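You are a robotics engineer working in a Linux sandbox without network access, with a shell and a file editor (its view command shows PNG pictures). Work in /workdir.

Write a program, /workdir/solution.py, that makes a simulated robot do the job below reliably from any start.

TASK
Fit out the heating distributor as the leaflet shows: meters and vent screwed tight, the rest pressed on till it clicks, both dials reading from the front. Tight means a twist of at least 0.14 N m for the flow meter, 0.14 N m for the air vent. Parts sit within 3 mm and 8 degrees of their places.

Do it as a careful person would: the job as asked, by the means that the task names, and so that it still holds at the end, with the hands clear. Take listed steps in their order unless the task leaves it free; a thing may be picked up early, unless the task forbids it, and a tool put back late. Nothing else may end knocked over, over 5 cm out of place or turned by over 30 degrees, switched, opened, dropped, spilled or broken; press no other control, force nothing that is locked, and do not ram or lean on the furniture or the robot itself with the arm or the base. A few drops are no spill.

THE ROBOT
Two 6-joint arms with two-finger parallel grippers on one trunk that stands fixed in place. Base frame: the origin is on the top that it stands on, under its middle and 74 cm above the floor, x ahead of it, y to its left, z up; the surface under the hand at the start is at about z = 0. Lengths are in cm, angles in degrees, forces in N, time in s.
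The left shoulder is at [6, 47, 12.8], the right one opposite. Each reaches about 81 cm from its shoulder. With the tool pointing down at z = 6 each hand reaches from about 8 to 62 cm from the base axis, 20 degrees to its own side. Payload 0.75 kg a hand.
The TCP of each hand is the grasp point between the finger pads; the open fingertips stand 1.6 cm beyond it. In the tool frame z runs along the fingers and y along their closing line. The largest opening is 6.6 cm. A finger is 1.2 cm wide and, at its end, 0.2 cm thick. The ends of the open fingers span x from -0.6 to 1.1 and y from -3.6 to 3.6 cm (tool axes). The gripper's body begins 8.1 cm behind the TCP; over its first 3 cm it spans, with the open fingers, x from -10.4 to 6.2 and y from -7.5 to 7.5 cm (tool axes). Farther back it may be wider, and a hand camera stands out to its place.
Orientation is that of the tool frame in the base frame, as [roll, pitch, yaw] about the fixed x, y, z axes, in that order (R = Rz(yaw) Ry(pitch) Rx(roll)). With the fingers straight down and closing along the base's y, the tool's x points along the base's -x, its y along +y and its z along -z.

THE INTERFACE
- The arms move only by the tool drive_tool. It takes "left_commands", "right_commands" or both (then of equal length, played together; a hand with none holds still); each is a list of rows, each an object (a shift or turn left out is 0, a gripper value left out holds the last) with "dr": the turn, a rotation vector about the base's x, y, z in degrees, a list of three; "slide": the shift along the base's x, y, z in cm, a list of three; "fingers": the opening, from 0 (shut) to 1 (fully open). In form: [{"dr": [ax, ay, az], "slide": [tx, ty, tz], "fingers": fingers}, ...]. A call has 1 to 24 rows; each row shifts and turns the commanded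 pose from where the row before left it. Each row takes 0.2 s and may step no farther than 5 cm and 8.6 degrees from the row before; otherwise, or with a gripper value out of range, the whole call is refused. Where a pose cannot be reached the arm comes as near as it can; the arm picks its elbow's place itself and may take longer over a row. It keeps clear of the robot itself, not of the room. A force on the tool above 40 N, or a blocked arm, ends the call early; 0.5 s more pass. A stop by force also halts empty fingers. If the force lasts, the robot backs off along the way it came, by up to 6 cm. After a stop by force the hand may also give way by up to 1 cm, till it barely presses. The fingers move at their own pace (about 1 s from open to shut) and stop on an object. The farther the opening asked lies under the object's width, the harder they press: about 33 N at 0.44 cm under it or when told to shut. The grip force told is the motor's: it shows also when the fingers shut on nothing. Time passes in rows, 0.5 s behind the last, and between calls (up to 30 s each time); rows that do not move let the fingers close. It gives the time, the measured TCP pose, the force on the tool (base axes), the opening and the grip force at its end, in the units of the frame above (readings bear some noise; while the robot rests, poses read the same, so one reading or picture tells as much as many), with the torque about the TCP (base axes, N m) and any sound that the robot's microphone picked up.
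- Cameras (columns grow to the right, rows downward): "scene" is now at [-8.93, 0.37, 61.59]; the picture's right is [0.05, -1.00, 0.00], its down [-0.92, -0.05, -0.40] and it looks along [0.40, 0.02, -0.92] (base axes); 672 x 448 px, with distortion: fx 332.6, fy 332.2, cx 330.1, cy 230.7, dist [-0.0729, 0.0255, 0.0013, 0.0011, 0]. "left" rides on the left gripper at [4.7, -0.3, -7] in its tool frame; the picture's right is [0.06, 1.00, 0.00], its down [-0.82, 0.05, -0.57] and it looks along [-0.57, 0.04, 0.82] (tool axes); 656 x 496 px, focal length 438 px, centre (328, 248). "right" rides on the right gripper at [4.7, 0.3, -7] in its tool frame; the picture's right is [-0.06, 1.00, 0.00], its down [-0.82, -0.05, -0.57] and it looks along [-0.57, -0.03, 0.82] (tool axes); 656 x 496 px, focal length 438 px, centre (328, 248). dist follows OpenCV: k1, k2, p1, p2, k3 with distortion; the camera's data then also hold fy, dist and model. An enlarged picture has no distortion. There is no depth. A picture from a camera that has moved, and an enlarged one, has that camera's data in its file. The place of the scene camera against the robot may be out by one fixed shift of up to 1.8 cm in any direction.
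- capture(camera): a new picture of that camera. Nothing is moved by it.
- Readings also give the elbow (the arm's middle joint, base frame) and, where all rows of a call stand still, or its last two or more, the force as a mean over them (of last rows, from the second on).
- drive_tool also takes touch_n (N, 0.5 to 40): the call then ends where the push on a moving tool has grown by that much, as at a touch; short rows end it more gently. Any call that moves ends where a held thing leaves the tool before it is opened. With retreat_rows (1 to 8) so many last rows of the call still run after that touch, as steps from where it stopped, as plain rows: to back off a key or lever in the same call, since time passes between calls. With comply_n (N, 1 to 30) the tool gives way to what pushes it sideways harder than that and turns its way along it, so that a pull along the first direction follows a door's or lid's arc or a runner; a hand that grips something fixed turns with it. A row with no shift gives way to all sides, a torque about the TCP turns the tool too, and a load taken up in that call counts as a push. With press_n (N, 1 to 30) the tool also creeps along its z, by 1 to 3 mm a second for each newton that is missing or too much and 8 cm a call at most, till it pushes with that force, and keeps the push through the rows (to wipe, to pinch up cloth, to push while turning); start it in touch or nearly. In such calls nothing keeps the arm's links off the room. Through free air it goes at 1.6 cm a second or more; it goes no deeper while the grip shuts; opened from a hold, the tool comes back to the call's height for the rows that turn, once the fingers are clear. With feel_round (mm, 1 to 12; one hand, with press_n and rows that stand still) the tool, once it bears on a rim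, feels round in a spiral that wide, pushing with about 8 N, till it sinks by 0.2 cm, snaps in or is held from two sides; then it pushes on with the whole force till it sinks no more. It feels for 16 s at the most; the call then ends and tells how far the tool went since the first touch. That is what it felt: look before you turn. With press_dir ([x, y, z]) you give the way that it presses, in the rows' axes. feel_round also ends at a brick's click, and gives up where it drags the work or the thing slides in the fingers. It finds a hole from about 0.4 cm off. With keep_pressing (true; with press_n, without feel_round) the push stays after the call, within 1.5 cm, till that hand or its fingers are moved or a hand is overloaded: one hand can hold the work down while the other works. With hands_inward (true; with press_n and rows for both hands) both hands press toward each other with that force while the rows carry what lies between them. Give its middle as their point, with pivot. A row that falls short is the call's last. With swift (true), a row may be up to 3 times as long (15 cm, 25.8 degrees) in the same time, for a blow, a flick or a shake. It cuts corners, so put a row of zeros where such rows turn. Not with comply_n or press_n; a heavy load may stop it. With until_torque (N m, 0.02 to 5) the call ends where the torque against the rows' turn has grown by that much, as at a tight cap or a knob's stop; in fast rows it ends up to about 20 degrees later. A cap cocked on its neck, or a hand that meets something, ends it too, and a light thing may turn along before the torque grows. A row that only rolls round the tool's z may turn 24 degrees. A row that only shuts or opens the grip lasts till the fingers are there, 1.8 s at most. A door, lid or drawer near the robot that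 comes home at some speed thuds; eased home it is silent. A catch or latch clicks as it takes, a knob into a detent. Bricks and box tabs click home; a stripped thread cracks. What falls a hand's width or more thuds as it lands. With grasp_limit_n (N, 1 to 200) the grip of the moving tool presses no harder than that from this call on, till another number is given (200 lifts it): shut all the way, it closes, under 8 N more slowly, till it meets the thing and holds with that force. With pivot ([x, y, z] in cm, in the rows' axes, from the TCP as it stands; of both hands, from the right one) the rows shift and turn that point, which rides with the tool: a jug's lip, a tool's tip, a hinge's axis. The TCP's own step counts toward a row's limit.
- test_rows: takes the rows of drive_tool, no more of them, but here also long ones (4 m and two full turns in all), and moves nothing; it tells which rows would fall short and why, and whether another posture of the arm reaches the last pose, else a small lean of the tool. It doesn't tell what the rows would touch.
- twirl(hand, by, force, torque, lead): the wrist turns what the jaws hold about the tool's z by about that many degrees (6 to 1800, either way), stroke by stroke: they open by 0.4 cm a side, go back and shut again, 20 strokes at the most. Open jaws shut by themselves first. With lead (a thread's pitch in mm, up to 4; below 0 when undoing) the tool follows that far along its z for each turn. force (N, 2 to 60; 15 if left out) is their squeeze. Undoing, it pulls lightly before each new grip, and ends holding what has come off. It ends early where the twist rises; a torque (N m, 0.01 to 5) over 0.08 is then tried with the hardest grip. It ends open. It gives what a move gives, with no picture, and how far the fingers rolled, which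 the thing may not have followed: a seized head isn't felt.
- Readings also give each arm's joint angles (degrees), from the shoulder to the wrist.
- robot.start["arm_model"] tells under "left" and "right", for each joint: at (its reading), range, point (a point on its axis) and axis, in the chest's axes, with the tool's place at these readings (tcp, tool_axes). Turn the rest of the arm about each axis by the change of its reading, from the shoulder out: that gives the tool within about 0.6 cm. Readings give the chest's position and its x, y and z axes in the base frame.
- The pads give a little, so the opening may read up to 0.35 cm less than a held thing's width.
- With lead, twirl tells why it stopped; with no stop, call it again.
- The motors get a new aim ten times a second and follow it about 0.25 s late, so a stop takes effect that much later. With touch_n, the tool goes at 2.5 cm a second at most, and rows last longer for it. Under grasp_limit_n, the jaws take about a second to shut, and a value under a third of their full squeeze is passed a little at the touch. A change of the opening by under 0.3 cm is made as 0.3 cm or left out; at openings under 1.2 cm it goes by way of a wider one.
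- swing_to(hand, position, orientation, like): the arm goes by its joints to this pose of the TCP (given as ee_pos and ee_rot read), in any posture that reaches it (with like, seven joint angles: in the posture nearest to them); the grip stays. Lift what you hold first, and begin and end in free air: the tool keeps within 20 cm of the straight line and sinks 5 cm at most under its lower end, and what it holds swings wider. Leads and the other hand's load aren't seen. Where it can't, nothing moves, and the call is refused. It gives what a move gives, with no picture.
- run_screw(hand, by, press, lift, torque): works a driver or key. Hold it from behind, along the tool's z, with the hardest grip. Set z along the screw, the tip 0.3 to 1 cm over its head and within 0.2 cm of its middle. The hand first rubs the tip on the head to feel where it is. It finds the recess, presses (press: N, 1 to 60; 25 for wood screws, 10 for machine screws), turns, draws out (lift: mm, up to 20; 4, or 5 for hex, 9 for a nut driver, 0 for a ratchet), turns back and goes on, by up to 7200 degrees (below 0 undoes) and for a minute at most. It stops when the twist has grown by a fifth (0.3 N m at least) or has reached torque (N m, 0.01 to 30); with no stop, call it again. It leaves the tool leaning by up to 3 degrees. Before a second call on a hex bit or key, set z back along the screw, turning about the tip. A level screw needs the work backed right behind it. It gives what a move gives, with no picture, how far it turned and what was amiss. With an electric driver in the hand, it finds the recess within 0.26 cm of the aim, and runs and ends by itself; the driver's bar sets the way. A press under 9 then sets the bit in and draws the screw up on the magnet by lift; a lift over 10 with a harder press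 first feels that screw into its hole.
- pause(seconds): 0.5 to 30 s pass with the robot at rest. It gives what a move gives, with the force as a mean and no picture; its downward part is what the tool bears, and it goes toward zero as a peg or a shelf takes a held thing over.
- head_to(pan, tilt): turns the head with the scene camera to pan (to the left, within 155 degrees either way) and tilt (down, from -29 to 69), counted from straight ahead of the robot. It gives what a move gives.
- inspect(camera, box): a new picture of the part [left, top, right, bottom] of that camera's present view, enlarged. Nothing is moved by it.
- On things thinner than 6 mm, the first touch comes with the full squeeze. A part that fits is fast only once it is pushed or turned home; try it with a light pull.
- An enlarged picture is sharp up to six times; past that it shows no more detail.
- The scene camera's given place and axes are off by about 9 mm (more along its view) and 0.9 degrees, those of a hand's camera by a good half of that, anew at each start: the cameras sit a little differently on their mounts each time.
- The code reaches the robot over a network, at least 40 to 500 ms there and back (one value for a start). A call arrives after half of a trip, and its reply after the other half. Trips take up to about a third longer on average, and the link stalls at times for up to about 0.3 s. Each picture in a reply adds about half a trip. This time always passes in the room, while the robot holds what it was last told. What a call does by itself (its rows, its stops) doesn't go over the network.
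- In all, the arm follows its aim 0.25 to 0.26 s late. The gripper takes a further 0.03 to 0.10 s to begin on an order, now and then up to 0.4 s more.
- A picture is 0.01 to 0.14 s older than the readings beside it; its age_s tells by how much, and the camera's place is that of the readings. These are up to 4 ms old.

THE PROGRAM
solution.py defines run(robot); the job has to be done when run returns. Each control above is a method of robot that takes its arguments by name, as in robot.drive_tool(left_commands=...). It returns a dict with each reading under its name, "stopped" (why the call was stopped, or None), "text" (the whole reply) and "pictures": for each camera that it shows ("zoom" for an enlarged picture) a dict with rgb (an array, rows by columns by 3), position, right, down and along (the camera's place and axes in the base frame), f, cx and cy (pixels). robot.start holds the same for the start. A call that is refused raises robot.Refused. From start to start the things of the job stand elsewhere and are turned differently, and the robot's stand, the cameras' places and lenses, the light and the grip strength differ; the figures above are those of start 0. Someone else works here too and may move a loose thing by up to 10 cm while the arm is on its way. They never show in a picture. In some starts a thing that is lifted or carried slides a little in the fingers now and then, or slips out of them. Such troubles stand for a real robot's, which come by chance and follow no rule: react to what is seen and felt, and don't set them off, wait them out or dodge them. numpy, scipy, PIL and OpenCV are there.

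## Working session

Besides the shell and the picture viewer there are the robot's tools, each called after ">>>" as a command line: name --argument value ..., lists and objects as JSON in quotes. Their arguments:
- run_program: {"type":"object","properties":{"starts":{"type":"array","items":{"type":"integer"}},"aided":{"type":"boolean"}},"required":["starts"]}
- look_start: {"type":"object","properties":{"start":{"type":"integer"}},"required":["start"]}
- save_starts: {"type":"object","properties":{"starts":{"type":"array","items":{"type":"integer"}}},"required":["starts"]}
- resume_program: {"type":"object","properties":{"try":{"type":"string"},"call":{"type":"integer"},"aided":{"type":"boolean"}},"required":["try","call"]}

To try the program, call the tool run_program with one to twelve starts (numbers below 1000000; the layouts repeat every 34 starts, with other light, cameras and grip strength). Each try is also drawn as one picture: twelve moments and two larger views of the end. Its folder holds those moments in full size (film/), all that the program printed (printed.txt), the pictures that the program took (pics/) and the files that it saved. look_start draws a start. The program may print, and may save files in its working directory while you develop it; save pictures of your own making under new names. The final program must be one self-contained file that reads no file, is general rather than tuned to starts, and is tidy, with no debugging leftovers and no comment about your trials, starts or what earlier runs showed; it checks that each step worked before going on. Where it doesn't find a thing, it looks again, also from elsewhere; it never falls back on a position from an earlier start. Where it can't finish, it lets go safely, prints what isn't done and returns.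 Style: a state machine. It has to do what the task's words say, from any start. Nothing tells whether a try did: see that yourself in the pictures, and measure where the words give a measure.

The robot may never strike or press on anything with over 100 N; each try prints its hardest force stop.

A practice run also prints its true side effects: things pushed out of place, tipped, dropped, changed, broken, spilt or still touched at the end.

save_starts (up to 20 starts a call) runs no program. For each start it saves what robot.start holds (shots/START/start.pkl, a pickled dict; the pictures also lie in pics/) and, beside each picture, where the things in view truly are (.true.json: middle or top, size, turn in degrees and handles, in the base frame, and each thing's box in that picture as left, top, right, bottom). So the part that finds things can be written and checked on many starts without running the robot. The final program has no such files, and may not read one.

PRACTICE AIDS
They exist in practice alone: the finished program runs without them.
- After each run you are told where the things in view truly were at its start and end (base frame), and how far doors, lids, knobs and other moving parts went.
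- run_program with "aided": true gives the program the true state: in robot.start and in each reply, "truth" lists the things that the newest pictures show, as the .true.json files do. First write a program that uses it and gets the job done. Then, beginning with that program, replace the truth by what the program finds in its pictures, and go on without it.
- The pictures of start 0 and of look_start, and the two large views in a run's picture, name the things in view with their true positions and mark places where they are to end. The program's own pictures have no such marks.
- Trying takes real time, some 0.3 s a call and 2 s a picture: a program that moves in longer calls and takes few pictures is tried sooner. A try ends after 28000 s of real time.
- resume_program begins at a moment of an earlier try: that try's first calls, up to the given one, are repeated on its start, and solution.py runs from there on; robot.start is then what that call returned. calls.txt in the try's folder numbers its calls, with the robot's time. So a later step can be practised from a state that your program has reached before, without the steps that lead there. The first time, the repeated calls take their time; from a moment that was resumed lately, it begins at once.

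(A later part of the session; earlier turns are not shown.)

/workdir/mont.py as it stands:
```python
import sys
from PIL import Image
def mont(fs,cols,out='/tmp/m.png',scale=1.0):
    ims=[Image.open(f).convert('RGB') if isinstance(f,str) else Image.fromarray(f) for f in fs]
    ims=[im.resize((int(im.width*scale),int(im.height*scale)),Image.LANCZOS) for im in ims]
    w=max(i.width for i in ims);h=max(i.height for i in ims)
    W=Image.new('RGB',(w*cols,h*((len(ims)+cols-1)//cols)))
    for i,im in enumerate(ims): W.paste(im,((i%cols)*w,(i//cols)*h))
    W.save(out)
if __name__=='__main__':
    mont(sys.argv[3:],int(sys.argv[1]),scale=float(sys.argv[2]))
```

```bash
cd /workdir && python3 mont.py 3 0.8 runs/017_start13/v0039.jpg runs/017_start13/v0042.jpg runs/017_start13/v0115.jpg runs/017_start13/v0156.jpg runs/017_start13/v0160.jpg runs/017_start13/v0140.jpg; cat src/f_finding.py
```

```text
# ------------------------------------------------------------- finding things

BOARD_COLOUR, TABLE_COLOUR = np.array([150, 128, 102]), np.array([190, 154, 106])
PLAN_CELL, STAMP_CELL = 0.4, 0.25
PLAN = grid(np.arange(-8, 72, PLAN_CELL), np.arange(-66, 66, PLAN_CELL))

Sighting = namedtuple("Sighting", "kind pose support agreement share evidence")


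def plan_at(height):
    return np.dstack([PLAN, np.full(PLAN.shape[:2], height)])


def paints_of(colours):
    """How much each colour looks like each paint, from 0 to 1."""
    r, g, b = np.moveaxis(np.log(np.maximum(colours, 0) + 12), -1, 0)
    warmth = g - b
    redness = r - g - 0.04 - 0.5 * warmth
    red = ramp(redness, 0.15, 0.35) * ramp(warmth, 0.6, 0.45)
    blue = ramp(warmth, -0.12, -0.25)
    plain = ramp(warmth, 0.18, 0.08) * (1 - blue) * (1 - red)
    black = ramp(g, 4.5, 4.2) * ramp(warmth, 0.35, 0.2) * (1 - blue) * (1 - red)
    return {"red": red, "blue": blue, "black": black,
            "orange": ramp(redness, 0.06, 0.14) * ramp(warmth, 0.35, 0.5),
            "brass": ramp(warmth, 0.42, 0.55) * ramp(redness, 0.15, 0.08),
            "white": plain * ramp(g, 4.0, 4.7),
            "grey": plain * ramp(g, 3.5, 3.9) * ramp(g, 5.8, 5.4),
            "hollow": 0.3 + 0.7 * np.maximum(plain, black),
            "clear": 0.3 + 0.7 * np.maximum(np.maximum(plain, black), red)}


def balance(view, bench, others):
    """Takes out the picture's brightness and colour cast, going by the board and the table."""
    points = view.at_height(grid(*(np.linspace(4, n - 5, 45) for n in view.size)), BOARD_TOP)
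    local = place(inverse(bench), points)[..., :2]
    seen = view.bare(points, others) & np.all((local > TABLE_LOW) & (local < TABLE_HIGH), -1)
    board = np.all(np.abs(local) < BOARD_HALF, -1)
    if np.sum(seen & board) > 150:
        seen &= board
    if seen.sum() > 20:
        ratios = view.sample(points) / np.where(board[..., None], BOARD_COLOUR, TABLE_COLOUR)
        ratios = np.log(ratios[seen] + 0.01)
        view.gain *= np.exp(np.median(ratios - ratios[:, 1:2], 0) + np.percentile(ratios[:, 1], 60))


def find_site(view, marks, yaws):
    """Where on the table a pattern of painted marks fits best, and how well."""
    maps = {(point[2], paint): None for point, paint, _ in marks}
    for height, paint in maps:
        shown = paints_of(view.sample(plan_at(height)))[paint]
        maps[height, paint] = np.pad(cv2.GaussianBlur(shown, (0, 0), 0.8), 120)
    best, (rows, columns) = (0, None), PLAN.shape[:2]
    for yaw in yaws:
        score = np.zeros((rows, columns), np.float32)
        for point, paint, weight in marks:
            i, j = np.round(place(about(2, yaw), point)[:2] / PLAN_CELL).astype(int) + 120
            score += weight * maps[point[2], paint][i:i + rows, j:j + columns]
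        if score.max() > best[0]:
            best = score.max(), pose((*PLAN.reshape(-1, 2)[score.argmax()], 0)) @ about(2, yaw)
    return best[1], best[0] / sum(max(weight, 0) for _, _, weight in marks)


def paints_seen(kind, eye, points):
    """The paint and the distance of a part on each line of sight, in the part's own frame; no paint beside it."""
    met = kind.solid.meet(eye, unit(points.reshape(-1, 3) - eye)).reshape(*points.shape[:-1], -1)
    return np.where(np.isfinite(met.min(-1)), kind.solid.paints[met.argmin(-1)], ""), met.min(-1)


@functools.cache
def stamp_of(kind, slant):
    """A part's paints and a rim round them, seen with its axis at this slant from the line of sight."""
    count = 2 * int((kind.solid.size + 0.5) / STAMP_CELL)
    steps = np.arange(-count, count + 1) * STAMP_CELL / 2
    to_part = pose(kind.solid.middle) @ about(1, -slant)
    points = place(to_part, np.pad(grid(steps, steps), ((0, 0), (0, 0), (0, 1))))
    seen, _ = paints_seen(kind, place(to_part, -40 * Z), points)
    rim = cv2.dilate((seen != "").astype(np.uint8), np.ones((7, 7))) > (seen != "")
    layers = np.dstack([*(seen == paint for paint in np.unique(kind.solid.paints)), rim])
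    return cv2.GaussianBlur(layers.astype(np.float32), (0, 0), 0.8)


@functools.cache
def resting_axes(kind):
    """Directions that a resting part's axis may have, and how likely each is."""
    found = [(about(2, heading) @ about(1, tilt), weight) for tilts, weight in zip(kind.tilts, (1, 0.9))
             for tilt in tilts
             for heading in np.linspace(0, 360, max(1, round(30 * np.sin(np.radians(tilt)))), endpoint=False)]
    return np.array([frame[:3, 2] for frame, _ in found]), np.array([weight for _, weight in found])


def blobs(view, kinds, bench, others):
    """Places where a kind's telling paint shows, with the kind."""
    if not kinds:
        return
    points = plan_at(2.5)
    local = place(inverse(bench), points)[..., :2]
    wanted = np.all((local > TABLE_LOW) & (local < TABLE_HIGH - [4, 2]), -1)
    wanted &= length(points - view.eye) < min(view.focal / 8.5, view.eye[2] / 0.45)
    wanted[wanted] = view.bare(points[wanted], others)
    shown = paints_of(view.sample(points))
    wanted = cv2.erode(wanted.astype(np.float32), np.ones((3, 3)))
    for kind in kinds:
        paint, width = shown[kind.paint] * wanted, 0.75 * kind.radius / PLAN_CELL
        near, far = (cv2.GaussianBlur(paint, (0, 0), sigma) for sigma in (width, 2.5 * width))
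        area = (near - far) * 12 * (width * PLAN_CELL) ** 2
        peaks = (area > kind.area) & (area == cv2.dilate(area, np.ones((7, 7))))
        found = list(points[peaks][np.argsort(-area[peaks])][:16])
        for hole in kind.holes:
            point = view.at_height(view.pixels(place(bench, hole + kind.solid.middle)), 2.5)
            if wanted.ravel()[length(points - point).argmin()] and all(length(point - other) > 1.5 for other in found):
                found.append(point)
        yield from ((kind, point) for point in found)


def likely_poses(view, kind, point, others):
    """Poses of a part near a point whose paints match the picture's; their depth is still open."""
    count = int((kind.solid.size + 0.5) / STAMP_CELL)
    points, axes = view.across(point, count * STAMP_CELL + 2, STAMP_CELL)
    fine = view.across(point, count * STAMP_CELL + 2, STAMP_CELL / 2)[0]
    shown = paints_of(view.sample(fine))
    layers = np.dstack([*(2 * shown[paint] - 1 for paint in np.unique(kind.solid.paints)), -0.6 * shown[kind.paint]])
    layers = cv2.pyrDown(layers) * view.bare(points, others)[..., None]
    directions, weights = resting_axes(kind)
    size, stamps = 2 * count + 1, []
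    for direction in directions @ axes:
        matrix = cv2.getRotationMatrix2D((2.0 * count,) * 2, float(bearing(direction)), 0.5) - [0, 0, count]
        stamps.append(cv2.warpAffine(stamp_of(kind, 6 * round(angle(direction, Z) / 6)), matrix, (size, size)))
    windows = np.lib.stride_tricks.sliding_window_view(layers, stamps[0].shape)
    scores = windows.reshape(-1, stamps[0].size) @ np.reshape(stamps, (len(stamps), -1)).T * STAMP_CELL ** 2
    middles = points[count:-count, count:-count].reshape(-1, 3)[scores.argmax(0)]
    scores, found = scores.max(0) * weights, []
    least = max(0.6 * kind.area, 0.7 * scores.max())
    count, apart = (6, 13) if kind.height < 2 else (3, 25)
    while len(found) < count:
        best = np.argmax(scores if found else scores * (weights == 1))
        if scores[best] > least:
            found.append(along_axis(middles[best], directions[best]) @ pose(-kind.solid.middle))
            scores[angle(directions, directions[best]) < (apart if len(found) > 1 else 10)] = 0
        elif scores.max() > least:
            weights = np.ones_like(weights)
        else:
            break
    return found


def at_rest(view, kind, frame, bench, ground):
    """A pose slid along the line of sight to where the part lies on the ground or stands in a rack's hole."""
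    ray = unit(place(frame, kind.solid.middle) - view.eye)
    down, drops = ray / -ray[2], np.arange(-4, 4, 0.25)
    room = ground.headroom(place(frame, kind.solid.skin(0.5)) + drops[:, None, None] * down, -0.2)
    drops = list((drops + np.minimum(room, 0.25))[:-1][(room[:-1] >= 0) & (room[1:] < 0)])
    for hole in kind.holes:
        if angle(frame[:3, 2], Z) < 15 and length(np.cross(place(bench, hole + kind.solid.middle) - view.eye, ray)) < 0.8:
            drops.append(frame[2, 3] - hole[2])
    return [shifted(frame, drop * down) for drop in drops]


def judged(view, kind, fit, others, in_front=False):
    """A fit with how much of the part shows and how well the paints agree.

    Unless it is known to be `in_front` of them, it gets no credit for pixels that other bodies may fill.
    """
    points, _ = view.across(place(fit.pose, kind.solid.middle), kind.solid.size, 0.2)
    to_part = inverse(fit.pose)
    paints, depths = paints_seen(kind, place(to_part, view.eye), place(to_part, points))
    seen = paints != ""
    whole = seen.sum()
    points[seen] = view.eye + unit(points[seen] - view.eye) * depths[seen, None]
    seen[seen] = (view.shows if in_front else view.bare)(points[seen], others)
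    shown = paints_of(view.sample(points))
    agreed = sum(shown[paint][seen & (paints == paint)].sum() for paint in np.unique(kind.solid.paints))
    agreement = agreed / max(seen.sum(), 1)
    evidence = seen.sum() * 0.04 * (2 * agreement - 1) * fit.support
    return Sighting(kind, fit.pose, fit.support, agreement, seen.sum() / max(whole, 1), evidence)


def oddness(kind, frame):
    """How many degrees a part's tilt is from the usual ones."""
    return np.abs(np.subtract(kind.tilts[0], angle(frame[:3, 2], Z))).min()


def quality(sighting):
    odd = np.interp(oddness(sighting.kind, sighting.pose), (4, 12, 90), (0, 0.04, 0.15))
    return sighting.support + sighting.agreement - 0.2 * (1 - sighting.share) - odd


def believable(sighting):
    return sighting.share > 0.3 and sighting.support > 0.52 and quality(sighting) > 1.25


def merit(sighting):
    return sighting.evidence * (quality(sighting) - 0.8)


def sight(view, kind, point, bench, ground, others):
    """The best explanation of a blob as a part of this kind."""
    found, coarse = [], max(2.0, 0.22 * view.scale(point))
    for guess in likely_poses(view, kind, point, others):
        prior = certainty([0.5, 0.5, 0.2, *[3 if angle(guess[:3, 2], Z) < 1 else 7] * 3])
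        for frame in at_rest(view, kind, guess, bench, ground):
            frame = view.refine(kind.solid, frame, prior, others, widths=coarse * np.array([1, 0.7, 0.45])).pose
            frame = min(at_rest(view, kind, frame, bench, ground), key=lambda rest: abs(rest[2, 3] - frame[2, 3]),
                        default=frame)
            fit = view.refine(kind.solid, frame, prior, others, widths=(0.35 * coarse + 0.7, 1, 1))
            edge_on = abs(angle(fit.pose[:3, 2], point - view.eye) - 90) < 25
            if not (kind is RING and edge_on and oddness(kind, fit.pose) > 50):
                found.append(judged(view, kind, fit, others))
    return max(filter(believable, found), key=merit, default=None)


def find_parts(view, kinds, bench, ground, others):
    """Parts in a view, the plainest first, each accounting for pixels that none before it has."""
    taken, others = [], list(others)
    for group in ((METER, VENT, COLLAR, ACTUATOR, RED_DIAL, BLUE_DIAL), (RING,)):
        found = [sight(view, kind, point, bench, ground, others)
                 for kind, point in blobs(view, [kind for kind in group if kind in kinds], bench, others)]
        for sighting in sorted(filter(None, found), key=merit, reverse=True):
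            if believable(judged(view, sighting.kind, sighting, others)):
                taken.append(sighting)
                others.append(Body(sighting.kind.solid, sighting.pose))
    return taken


def faced(view, kind, frame, others=()):
    """A dial's pose turned so that y points to the top of its print, or None if that can't be read."""
    bearings, radii = np.arange(0, 360, 2.0), np.arange(0.15, 1.3, 0.05)
    points = place(frame, radii[:, None, None] * about(2, bearings)[:, :3, 0] + Z * kind.height)
    if angle(frame[:3, 2], view.eye - points[0, 0]) > 68 or view.bare(points, others).mean() < 0.93:
        return None
    ink = -np.log(view.sample(points) + 12)
    ink -= np.percentile(ink, 30, axis=1, keepdims=True)
    stroke = np.sum(ink[radii < 0.72].mean(2) * radii[radii < 0.72, None], 0)
    needle = bearings[stroke.argmax()]
    if stroke[np.abs(wrap(bearings - needle)) > 40].max() > 0.75 * stroke.max():
        return None
    numbers = ink[radii > 0.8].mean((0, 2)) * (np.abs(wrap(bearings - needle)) > 30)
    phase = np.degrees(np.angle(np.sum(numbers * np.exp(6j * np.radians(bearings - needle))))) / 6
    return frame @ about(2, needle + phase - NEEDLE) if abs(phase) < 15 else None
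```

View /tmp/m.png

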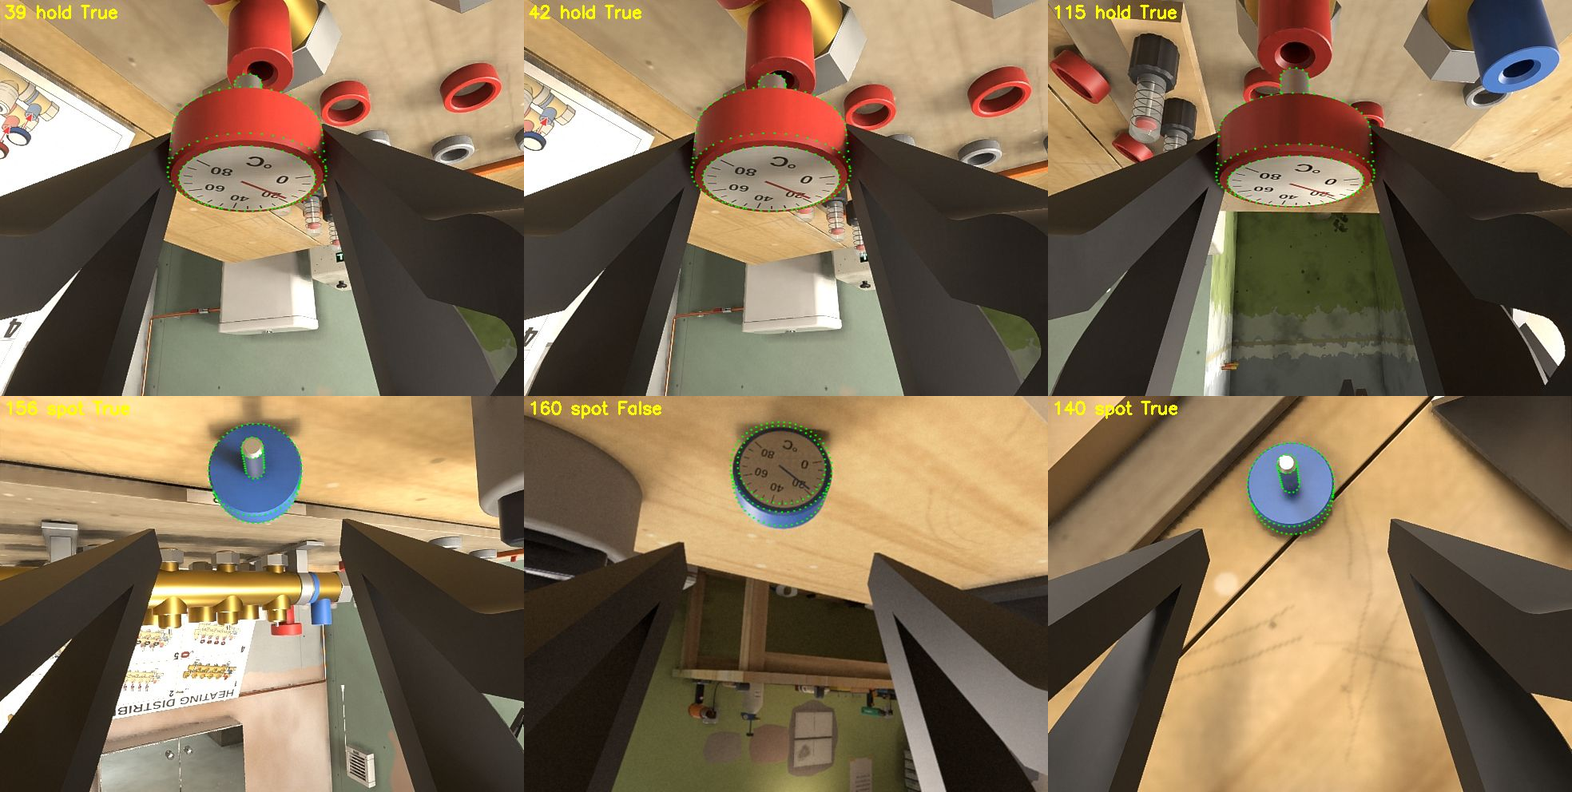

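```bash
cd /workdir && wc -l src/*.py dev/*.py && cat mk.sh L
```

```text
   277 src/a_geometry.py
   197 src/b_models.py
   195 src/c_vision.py
   191 src/d_kinematics.py
   128 src/e_arm.py
   240 src/f_finding.py
   180 src/g_world.py
   259 src/h_planning.py
   481 src/i_job.py
    57 dev/base.py
    23 dev/cal.py
    28 dev/cal2.py
     1 dev/cfg.py
    29 dev/collect1.py
    24 dev/collect2.py
    30 dev/collect3.py
    17 dev/collect4.py
    36 dev/colstat.py
    31 dev/ds.py
    79 dev/exp.py
    21 dev/fitbench.py
    17 dev/fitbench2.py
     9 dev/fitdist.py
    20 dev/fitfing.py
    26 dev/fitparts.py
    25 dev/fitparts2.py
    46 dev/fric.py
    31 dev/fric2.py
   102 dev/hook.py
    32 dev/lib.py
    12 dev/t_cal.py
    12 dev/t_det.py
    26 dev/t_det2.py
    28 dev/t_plan.py
   116 dev/trk.py
    26 dev/x1.py
    29 dev/x2.py
    19 dev/x3.py
    28 dev/x4.py
    52 dev/x5.py
  3180 total
#!/bin/bash
cd /workdir; cat src/*.py "$@" > solution.py; python3 -m py_compile solution.py
#!/bin/bash
# L run start [from_call to_call]
f=/workdir/runs/$(printf %03d $1)_start$2/log.txt
sed -E "s/(left|right) joints allow a turn[^]]*\]\|?//; /drive_tool $/d; s/ +/ /g; s/\[ /[/g; s/ \]/]/g; s/: the force on the tool passed its limit//; s/\(the readings are.*//" $f | awk -v a=${3:-0} -v b=${4:-99999} '{ if (match($0,/#[0-9]+/)) n=substr($0,RSTART+1,RLENGTH-1)+0; if (n>=a && n<=b) print }' | cut -c1-${W:-200}
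```

```bash
cd /workdir && cat src/i_job.py
```

```text
# ------------------------------------------------------------------- the job

PARKED = {hand: pose((26, SHOULDER[hand][1], 26)) @ POINTING_DOWN for hand in HANDS}
FIRM_GRIP, SCREW_GRIP = 200, 16     # N; the lighter grip slips at a twist that is tight but safe
TIGHT = 0.185                       # N m as read: the 0.14 asked for, and the wrist's own friction
LEAD, THREAD = 0.15 / 360, 1080     # cm for each degree, and degrees until a thread is home
PECKS = [(0, 0, 0)] * 3 + [0.09 * about(2, spin)[:3, 0] for spin in (0, 180, 90, 270)]
MOST_SETBACKS = 14


class Job:
    """The state machine. Each state is a method that returns the next one."""

    def __init__(self, robot):
        self.robot = robot
        self.calibration = Calibration(robot.start)
        self.world = World(self.calibration)
        self.arms = {hand: Arm(robot, hand, self.calibration) for hand in HANDS}
        self.arm = self.arms["left"]        # the one at work; the other is parked
        self.task = None                    # the kind and the seat that are being worked on
        self.plan = self.part = self.stance = None
        self.grasp = None                   # the tool's pose in the frame of the part that it holds
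        self.stroke = None                  # the grasp and the run of spins that a part is turned with
        self.setbacks = Counter()

    def run(self):
        state = self.get_bearings
        while state:
            try:
                state = state()
            except (Mishap, self.robot.Refused) as mishap:
                state = self.after(state, mishap)

    def after(self, state, mishap):
        print(f"{state.__name__}: {mishap}")
        self.setbacks[self.task] += 1
        if self.setbacks[self.task] > MOST_SETBACKS + 4:
            return self.report if state == self.finish else self.finish
        if self.stance and self.stance.tool is not None:
            self.world.shunned.append(self.stance.tool)
        return self.get_bearings if self.task is None else self.recover

    # ---- means

    def travel(self, goal, opening=None):
        """Takes the hand and what it holds over everything else to a pose."""
        points = [BODY_POINTS, finger_points(max(self.arm.opening, opening or 0))[::2]]
        if self.grasp is not None:
            points.append(place(inverse(self.grasp), self.part.kind.solid.skin(1.0)))
        terrain = self.world.terrain([self.part] if self.grasp is not None else [])
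        self.arm.follow(way(self.arm.hand, self.arm.joints, goal, np.vstack(points), terrain), opening)

    def park(self):
        if self.arm.miss(PARKED[self.arm.hand]) > 4:
            self.travel(PARKED[self.arm.hand])

    def use(self, hand):
        if hand != self.arm.hand:
            self.park()
            self.arm = self.arms[hand]

    def look(self):
        view = self.arm.look()
        if self.grasp is not None and self.part.seat is None:
            self.part.pose = self.arm.tool @ inverse(self.grasp)
        self.world.prepare(view)
        return view

    def scene(self, pan=0):
        """A sharp view of the whole table from the head."""
        self.robot.head_to(pan=pan, tilt=62)
        whole = self.robot.capture(camera="scene")["pictures"]["scene"]
        tiles = [self.robot.inspect(camera="scene", box=[left, top, left + 224, top + 149])["pictures"]["zoom"]
                 for top in (80, 229) for left in (0, 224, 448)]
        return self.calibration.view(mosaic(whole, tiles), "scene", camera_pose(whole))

    def survey(self):
        self.park()
        view = self.scene()
        self.world.prepare(view)
        self.world.survey(view)
        return view

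    def holds_part(self):
        return -0.45 < self.arm.opening - 2 * self.part.kind.radius < 0.15

    def check_hold(self, view, slack):
        """Sees how the part lies in the fingers. It may have slid by about `slack` cm."""
        if not self.holds_part():
            raise Mishap(f"the {self.part.kind.name} isn't between the fingers")
        tool = self.arm.tool
        frame = tool @ inverse(self.grasp)
        for spread in (slack, 3 * slack):
            prior = certainty([spread, 0.04, spread, 1.0, 18 * spread, 1.0], tool[:3, :3], place(tool, Z) - frame[:3, 3])
            sighting = self.world.track(view, self.part.kind, frame, prior, [self.part])
            if sighting:
                self.grasp = squared_up(inverse(sighting.pose) @ tool)
                self.part.pose = tool @ inverse(self.grasp)
                return True
        return False

    def close_on(self, goal, frame, force):
        """Takes hold of the part, whose pose is `frame`, with the tool at the goal."""
        arm = self.arm
        if arm.miss(goal) > 1:
            arm.glide(backed_off(goal, 0.9))
            arm.glide(goal, pace=0.4)
        arm.settle(goal, 0.6, 1)
        if arm.miss(goal) > 0.6:
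            raise Mishap("something is in the fingers' way")
        arm.settle(goal, 0.13)
        tool = arm.tool
        arm.fingers(0, grasp_limit_n=force)
        if not self.holds_part():
            raise Mishap(f"the fingers didn't close on the {self.part.kind.name}")
        self.grasp = squared_up(inverse(frame) @ tool)
        if self.part.seat is None:
            self.grasp[1, 3] = 0

    def let_go(self, seat=None):
        """Opens the hand, backs off and looks."""
        arm, part = self.arm, self.part
        frame, part.seat = arm.tool @ inverse(self.grasp), seat
        part.pose = tidied(part.kind, frame) if seat is None else inverse(self.world.distributor) @ frame
        if seat is not None:
            part.pose[2, 3] -= min(rise_of(part), 0)
        self.grasp = None
        arm.fingers(self.stance.opening)
        arm.glide(backed_off(arm.tool, 1.5), backed_off(arm.tool, STAND_OFF))
        return self.look()

    def over_seat(self, rise):
        """The tool's pose with the held part square over its seat, spun as the stance has it."""
        seat = self.plan.seat
        spin = bearing(seat[:3, :3].T @ self.stance.tool[:3, 1]) - 90
        return seat @ pose(Z * rise) @ about(2, spin) @ self.grasp

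    def offset(self):
        """Where the held part is, as seen from its seat."""
        return (inverse(self.plan.seat) @ self.arm.tool @ inverse(self.grasp))[:3, 3]

    def bear_down(self, goal, forces, enough):
        """Pushes on the part over its seat, harder and harder, until that is enough."""
        for force in forces:
            if not enough():
                with suppress(Overload):
                    self.arm.push(goal, -force * Z, place(self.plan.seat, self.part.kind.grip.height * Z))

    def check_seated(self, view):
        """Looks at a part that was let go on its seat; one that lies askew there counts as loose."""
        part, world = self.part, self.world
        if not any(world.spot(view, part, spread) for spread in ([0.15, 0.15, 0.3, 4, 4, 4], [0.3, 0.3, 0.8, 10, 10, 4])):
            return False
        aside = length(part.pose[:2, 3] - part.kind.seats[part.seat][:2])
        askew = aside > 0.45 or angle(part.pose[:3, 2], Z) > 14 or rise_of(part) > part.kind.mouth + 0.1
        if askew and not (part.kind is COLLAR and aside < 0.7 and rise_of(part) < 3):
            part.pose, part.seat = tidied(part.kind, world.pose_of(part)), None
            self.setbacks[self.task] += 1
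        return True

    def come_to(self, tool):
        """Hovers over the seated part and looks at it. Gives the view if the part is in its seat."""
        self.travel(backed_off(tool, STAND_OFF - 2), self.stance.opening)
        view = self.look()
        return view if self.check_seated(view) and self.part.seat is not None else None

    def sweep(self, frame, grasp, start, end, lead=0.0, **options):
        """Spins the hand about a part's axis."""
        spins = line(start, end, 7.4)[1:]
        self.arm.follow([joints_toward(self.arm.hand, frame @ pose(Z * lead * (spin - start)) @ about(2, spin) @ grasp)
                         for spin in spins], **options)

    def misturn(self, view):
        """By how much the seated dial has to be turned to read from the front, or None."""
        frame = faced(view, self.part.kind, self.world.pose_of(self.part))
        return None if frame is None else wrap(bearing(self.plan.seat[:3, 0]) - bearing(frame[:3, 0]))

    def is_open(self, kind, index):
        below = kind not in RESTS_ON or self.world.is_home(RESTS_ON[kind], index)
        return below and not self.world.is_home(kind, index) and self.setbacks[kind, index] <= MOST_SETBACKS

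    # ---- states

    def get_bearings(self):
        """Finds the furniture and the parts, and learns the errors of cameras and joints."""
        world = self.world
        for hand, arm in self.arms.items():
            self.calibration.see_fingers(self.robot.start["pictures"][hand], hand)
            arm.follow([joints_for(hand, PARKED[hand])])
        for pan in (0, 12, -12):
            scene = self.scene(pan)
            if world.find_sites(scene):
                break
        else:
            print("The distributor can't be found.")
            return self.report
        world.survey(scene)
        for hand, side in zip(HANDS, (1, -1)):
            self.use(hand)
            middle = world.distributor[:3, 3] + 8 * Z
            for shift, distance, spin, lean in (((0, 5), 25, 0, 10), ((0, 7), 20, 45, 0), ((-2, 3), 20, -40, 20)):
                self.travel(looking_at(hand, middle + (shift[0], side * shift[1], 0), distance, spin, lean))
                world.learn_sites(self.arm.look())
            self.travel(looking_at(hand, (30, side * 32, 1), 32))
            world.learn_sites(self.arm.look())
        scene.camera = self.calibration.camera(*scene.source)
        world.learn_sites(scene)
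        world.find_leaflet(scene)
        world.parts.clear()
        world.survey(scene)
        return self.choose

    def choose(self):
        """Takes up the next seat in the leaflet's order, and the part that is easiest to bring there."""
        world = self.world
        for arm in self.arms.values():
            arm.clicked = False
        if not (self.task and self.is_open(*self.task)):
            tasks = [(kind, index) for kind in KINDS for index in range(len(kind.seats)) if self.is_open(kind, index)]
            if not tasks:
                return self.finish
            kind = tasks[0][0]
            supply = SHOULDER["left" if sum(part.pose[1, 3] for part in world.loose(kind)) > 0 else "right"]
            self.task = max((task for task in tasks if task[0] is kind),
                            key=lambda task: length(world.seat(*task)[:3, 3] - supply))
        seated = world.seated(*self.task)
        parts = [seated] if seated else world.loose(self.task[0])
        if not parts:
            return self.search
        self.plan = Plan(world, *self.task)
        choices = [(self.plan.best_pick(part, self.arms), part) for part in parts]
        self.stance, self.part = min(choices, key=lambda choice: choice[0].cost - choice[1].trust)
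        if np.isinf(self.stance.cost):
            self.part = self.stance = None
            self.survey()
            raise Mishap(f"no way to take hold of a {self.task[0].name}")
        if not seated:
            return self.approach
        return self.turn if seated.kind in TURNED else self.press_on_top

    def search(self):
        """Looks for a part from the head, and then with the hands from all over the table."""
        world, kind = self.world, self.task[0]
        self.survey()
        tour = [(hand, (x, side * y, 1)) for hand, side in zip(HANDS, (1, -1))
                for x, y in ((46, 44), (47, 26), (43, 7), (24, 8), (10, 22), (28, 30), (30, 52))]
        for hand, point in tour[::1 if kind in (METER, *HOOPS) else -1]:
            if world.loose(kind):
                return self.choose
            self.use(hand)
            self.travel(looking_at(hand, point, 30), FULL_OPENING)
            world.survey(self.look(), [kind for kind in KINDS if world.missing(kind) > 0], known=list(world.parts))
        if not world.loose(kind):
            self.setbacks[self.task] += 5
        return self.choose

    def approach(self):
        """Hovers over the part and looks at it from near by."""
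        for _ in range(3):
            self.use(self.stance.hand)
            self.travel(backed_off(self.stance.tool, STAND_OFF), self.stance.opening)
            view = self.look()
            if not self.world.spot(view, self.part, ROUGHLY, afresh=True):
                return self.lost
            self.world.check_neighbours(view, self.part)
            self.stance = self.plan.best_pick(self.part, self.arms)
            if np.isinf(self.stance.cost):
                break
            if self.stance.hand == self.arm.hand and self.arm.miss(backed_off(self.stance.tool, STAND_OFF)) < 2:
                return self.pick
        raise Mishap(f"no way to take hold of this {self.part.kind.name}")

    def lost(self):
        self.world.forget(self.part)
        self.part = None
        self.setbacks[self.task] += 0.7
        self.survey()
        return self.choose

    def pick(self):
        arm, world, part = self.arm, self.world, self.part
        before = world.grasp_frame(part)
        arm.glide(backed_off(self.stance.tool, STAND_OFF - 1), backed_off(self.stance.tool, 3),
                  opening=self.stance.opening)
        if not world.spot(self.look(), part, NEARLY):
            raise Mishap(f"the {part.kind.name} isn't where it was")
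        frame, grip = world.grasp_frame(part), part.kind.grip.height * Z
        change = pose(place(frame, grip), turn_between(before[:3, 2], frame[:3, 2])) @ pose(-place(before, grip))
        self.close_on(change @ self.stance.tool, frame, FIRM_GRIP)
        arm.glide(shifted(arm.tool, 3 * Z), pace=0.5)
        self.check_hold(self.look(), 0.2)
        return self.carry

    def carry(self):
        """Brings the held part over its seat, or over a place on the table to take it anew from."""
        kind = self.part.kind
        for attempt in range(4):
            stance, is_seat = self.plan.best_drop(self.part, self.arm, self.grasp, self.is_open(*self.task))
            if np.isinf(stance.cost):
                return self.put_away
            self.stance, over = stance, shifted(stance.tool, Z * (kind.entry + 1.5 if is_seat else 2.5))
            if attempt and self.arm.miss(over) < 1.5:
                return self.perch if is_seat else self.set_down
            self.travel(over)
            self.check_hold(self.look(), 0.35)
        return self.put_away

    def put_away(self):
        """Brings a part that can't go on as it is held over some bare place."""
        self.setbacks[self.task] += 1
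        self.stance = self.plan.any_drop(self.part, self.arm, self.grasp)
        self.travel(shifted(self.stance.tool, 2.5 * Z))
        return self.set_down

    def set_down(self):
        goal = self.stance.tool
        self.arm.glide(shifted(goal, 0.6 * Z))
        self.arm.settle(shifted(goal, 0.5 * Z), 0.2, 2)
        self.arm.glide(shifted(goal, -0.2 * Z), pace=0.2, free=False)
        self.setbacks[self.task] += 0.6
        return self.choose if self.world.spot(self.let_go(), self.part, ROUGHLY, afresh=True) else self.lost

    def perch(self):
        """Lowers the held part into its seat, lifting it and aiming again if it lands on the rim."""
        arm, kind = self.arm, self.part.kind
        if self.offset()[2] > kind.entry:
            arm.settle(self.over_seat(kind.entry + 0.6), 0.25, upright=0.4)
        for aside in PECKS:
            arm.glide(shifted(self.over_seat(kind.mouth + 0.45), aside))
            self.check_hold(self.look(), 0.15)
            arm.settle(shifted(self.over_seat(kind.mouth + 0.3), aside), 0.08, upright=0.35)
            with suppress(Overload):
                arm.glide(shifted(self.over_seat(kind.mouth - 0.65), aside), pace=0.2, free=False)
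                if self.offset()[2] < kind.mouth - 0.2:
                    arm.glide(self.over_seat(kind.perch - 0.55), pace=0.2, free=False)
                    self.bear_down(self.over_seat(kind.perch - 0.3), (2, 4), lambda: self.offset()[2] < kind.perch)
            if self.offset()[2] < kind.perch:
                break
        else:
            raise Mishap(f"the {kind.name} doesn't go into its seat")
        if arm.clicked and kind.tread or self.plan.finishing[arm.hand][nearest_lean(self.grasp)] < self.plan.regrasp:
            return self.press
        return self.choose if self.check_seated(self.let_go(self.plan.index)) else self.lost

    def press(self):
        """Pushes the held part straight down until it clicks, as hard as the grip allows."""
        arm = self.arm
        self.bear_down(self.over_seat(0.05), (6, 11, 16), lambda: arm.clicked or self.offset()[2] < -0.25)
        if self.offset()[2] > self.part.kind.mouth:
            raise Mishap(f"the {self.part.kind.name} has come out of its seat")
        return self.pressed(self.let_go(self.plan.index))

    def press_on_top(self):
        """Pushes a part that rests in its seat home with the fingertips."""
        part, kind = self.part, self.part.kind
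        self.use(self.stance.hand)
        arm = self.arm
        if not self.come_to(shifted(on_top(kind, self.plan.seat, self.stance.tool), rise_of(part) * Z)):
            return self.lost if part.seat is not None else self.choose
        goal = on_top(kind, self.plan.seat, self.stance.tool)
        over = shifted(goal, (max(rise_of(part), 0) + 0.5) * Z)
        arm.glide(shifted(over, 0.5 * Z), opening=2 * kind.tread[0])
        arm.settle(over, 0.12, upright=0.4)
        arm.glide(shifted(goal, -0.2 * Z), pace=0.2, free=False)
        self.bear_down(goal, (11, 16, 20, 24, 28, 32), lambda: arm.clicked)
        arm.glide(shifted(arm.tool, Z), backed_off(goal, STAND_OFF), pace=0.5)
        arm.fingers(self.stance.opening)
        part.pose[2, 3] -= rise_of(part)
        return self.pressed(self.look())

    def pressed(self, view):
        """A part is home if it has clicked and isn't seen to stand proud."""
        part, seen = self.part, self.check_seated(view)
        part.home = self.arm.clicked and part.seat is not None and rise_of(part) < 0.45
        if not part.home:
            self.setbacks[self.task] += 1.5
        return self.choose if seen or part.home else self.lost

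    def turn(self):
        """Prepares to turn a part that rests in its seat."""
        hand, grasp, spins, opening = self.plan.best_stroke(self.part)
        self.use(hand)
        self.stroke = grasp, spins
        self.stance = Stance(0, hand, self.world.grasp_frame(self.part) @ about(2, spins[0]) @ grasp, opening)
        return self.screw if self.part.kind in THREADED else self.face

    def screw(self):
        """Screws the part in stroke by stroke, until the fingers slip on it at a tight twist."""
        arm, part, (grasp, spins) = self.arm, self.part, self.stroke
        if not self.come_to(self.stance.tool):
            return self.lost if part.seat is not None else self.choose
        rise, tight = np.clip(rise_of(part), 0, part.kind.perch), 0
        while tight < 2:
            if part.turned > 2.5 * THREAD:
                part.turned = 0
                raise Mishap(f"the {part.kind.name} doesn't get tight")
            frame, spin = self.plan.seat @ pose(Z * rise), spins[0]
            self.close_on(frame @ about(2, spin) @ grasp, frame, SCREW_GRIP + 4 * (part.turned > 1.4 * THREAD))
            held = about(2, -spin) @ inverse(frame) @ arm.tool
            while spin > spins[-1] and tight < 2:
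                step = min(12 if tight else 30 if part.turned > THREAD - 130 else 80, spin - spins[-1])
                self.sweep(self.plan.seat @ pose(Z * (rise - 0.1)), held, spin, spin - step, LEAD, free=False)
                spin, rise, part.turned = spin - step, max(rise - LEAD * step, 0), part.turned + step
                tight = tight + 1 if arm.torque[2] > TIGHT else 0
            if tight < 2:
                self.grasp = None
                arm.fingers(self.stance.opening)
                self.sweep(self.plan.seat @ pose(Z * rise), grasp, spin, spins[0])
                self.look()
        self.check_seated(self.let_go(part.seat))
        part.home = part.seat is not None and rise_of(part) < 0.3
        if not part.home:
            raise Mishap(f"the {part.kind.name} is tight but not home")
        return self.choose

    def face(self):
        """Turns a dial in its socket until it reads from the front, and keeps hold of it."""
        arm, part, (grasp, spins) = self.arm, self.part, self.stroke
        middle, half = spins.mean(), np.ptp(spins) / 2
        spin = middle
        for _ in range(6):
            view = self.come_to(self.world.grasp_frame(part) @ about(2, spin) @ grasp)
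            if not view:
                return self.lost if part.seat is not None else self.choose
            wrong = self.misturn(view)
            if wrong is None:
                spin = middle + half * (0.6 if spin <= middle else -0.6)
                continue
            step = np.clip(wrong, -2 * half, 2 * half)
            start = np.clip(middle - step / 2, middle - half, middle + half)
            frame = self.world.grasp_frame(part)
            self.sweep(frame, backed_off(grasp, STAND_OFF - 2), spin, start)
            self.close_on(frame @ about(2, start) @ grasp, frame, FIRM_GRIP)
            held, spin = about(2, -start) @ inverse(frame) @ arm.tool, start + step
            self.sweep(frame, held, start, spin, free=False)
            part.pose = inverse(self.world.distributor) @ arm.tool @ inverse(self.grasp)
            wrong = self.misturn(self.look())
            if wrong is not None and abs(wrong) < 12:
                self.stance = self.stance._replace(tool=frame @ about(2, spin + wrong) @ held)
                return self.press
            self.let_go(part.seat)
        raise Mishap(f"the {part.kind.name} can't be turned to the front")

    def recover(self):
        """Gets the hand clear after a mishap, and takes stock."""
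        arm, part = self.arm, self.part
        if self.grasp is not None and self.holds_part():
            offset = self.offset()
            on_axis = length(offset[:2]) < 0.8
            if on_axis and offset[2] < part.kind.perch:
                view = self.let_go(self.plan.index)
                return self.pressed(view) if part.kind.tread else self.choose
            part.pose, part.seat = arm.tool @ inverse(self.grasp), None
            arm.glide(shifted(arm.tool, Z * max(1, on_axis * (part.kind.entry + 1 - offset[2]))), pace=0.5)
            self.check_hold(self.look(), 0.5)
            return self.carry if self.setbacks[self.task] % 4 < 3 else self.put_away
        dropped = self.grasp is not None and part.seat is None
        self.grasp = None
        if part in self.world.parts:
            arm.fingers(max(arm.opening, 2 * part.kind.radius + 0.8))
            arm.glide(backed_off(arm.tool, 4), pace=0.5)
        return self.lost if dropped else self.choose

    def finish(self):
        """Sets down what is still held and takes both hands clear."""
        if self.grasp is not None and self.holds_part():
            if self.part.seat is None:
                self.put_away()
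                self.arm.glide(self.stance.tool, pace=0.2, free=False)
            self.let_go(self.part.seat)
        self.park()
        return self.report

    def report(self):
        undone = [f"{kind.name} {index + 1}" for kind in KINDS for index in range(len(kind.seats))
                  if not self.world.is_home(kind, index)]
        print("Not done: " + ", ".join(undone) if undone else "The distributor is fitted out.")


def run(robot):
    Job(robot).run()
```

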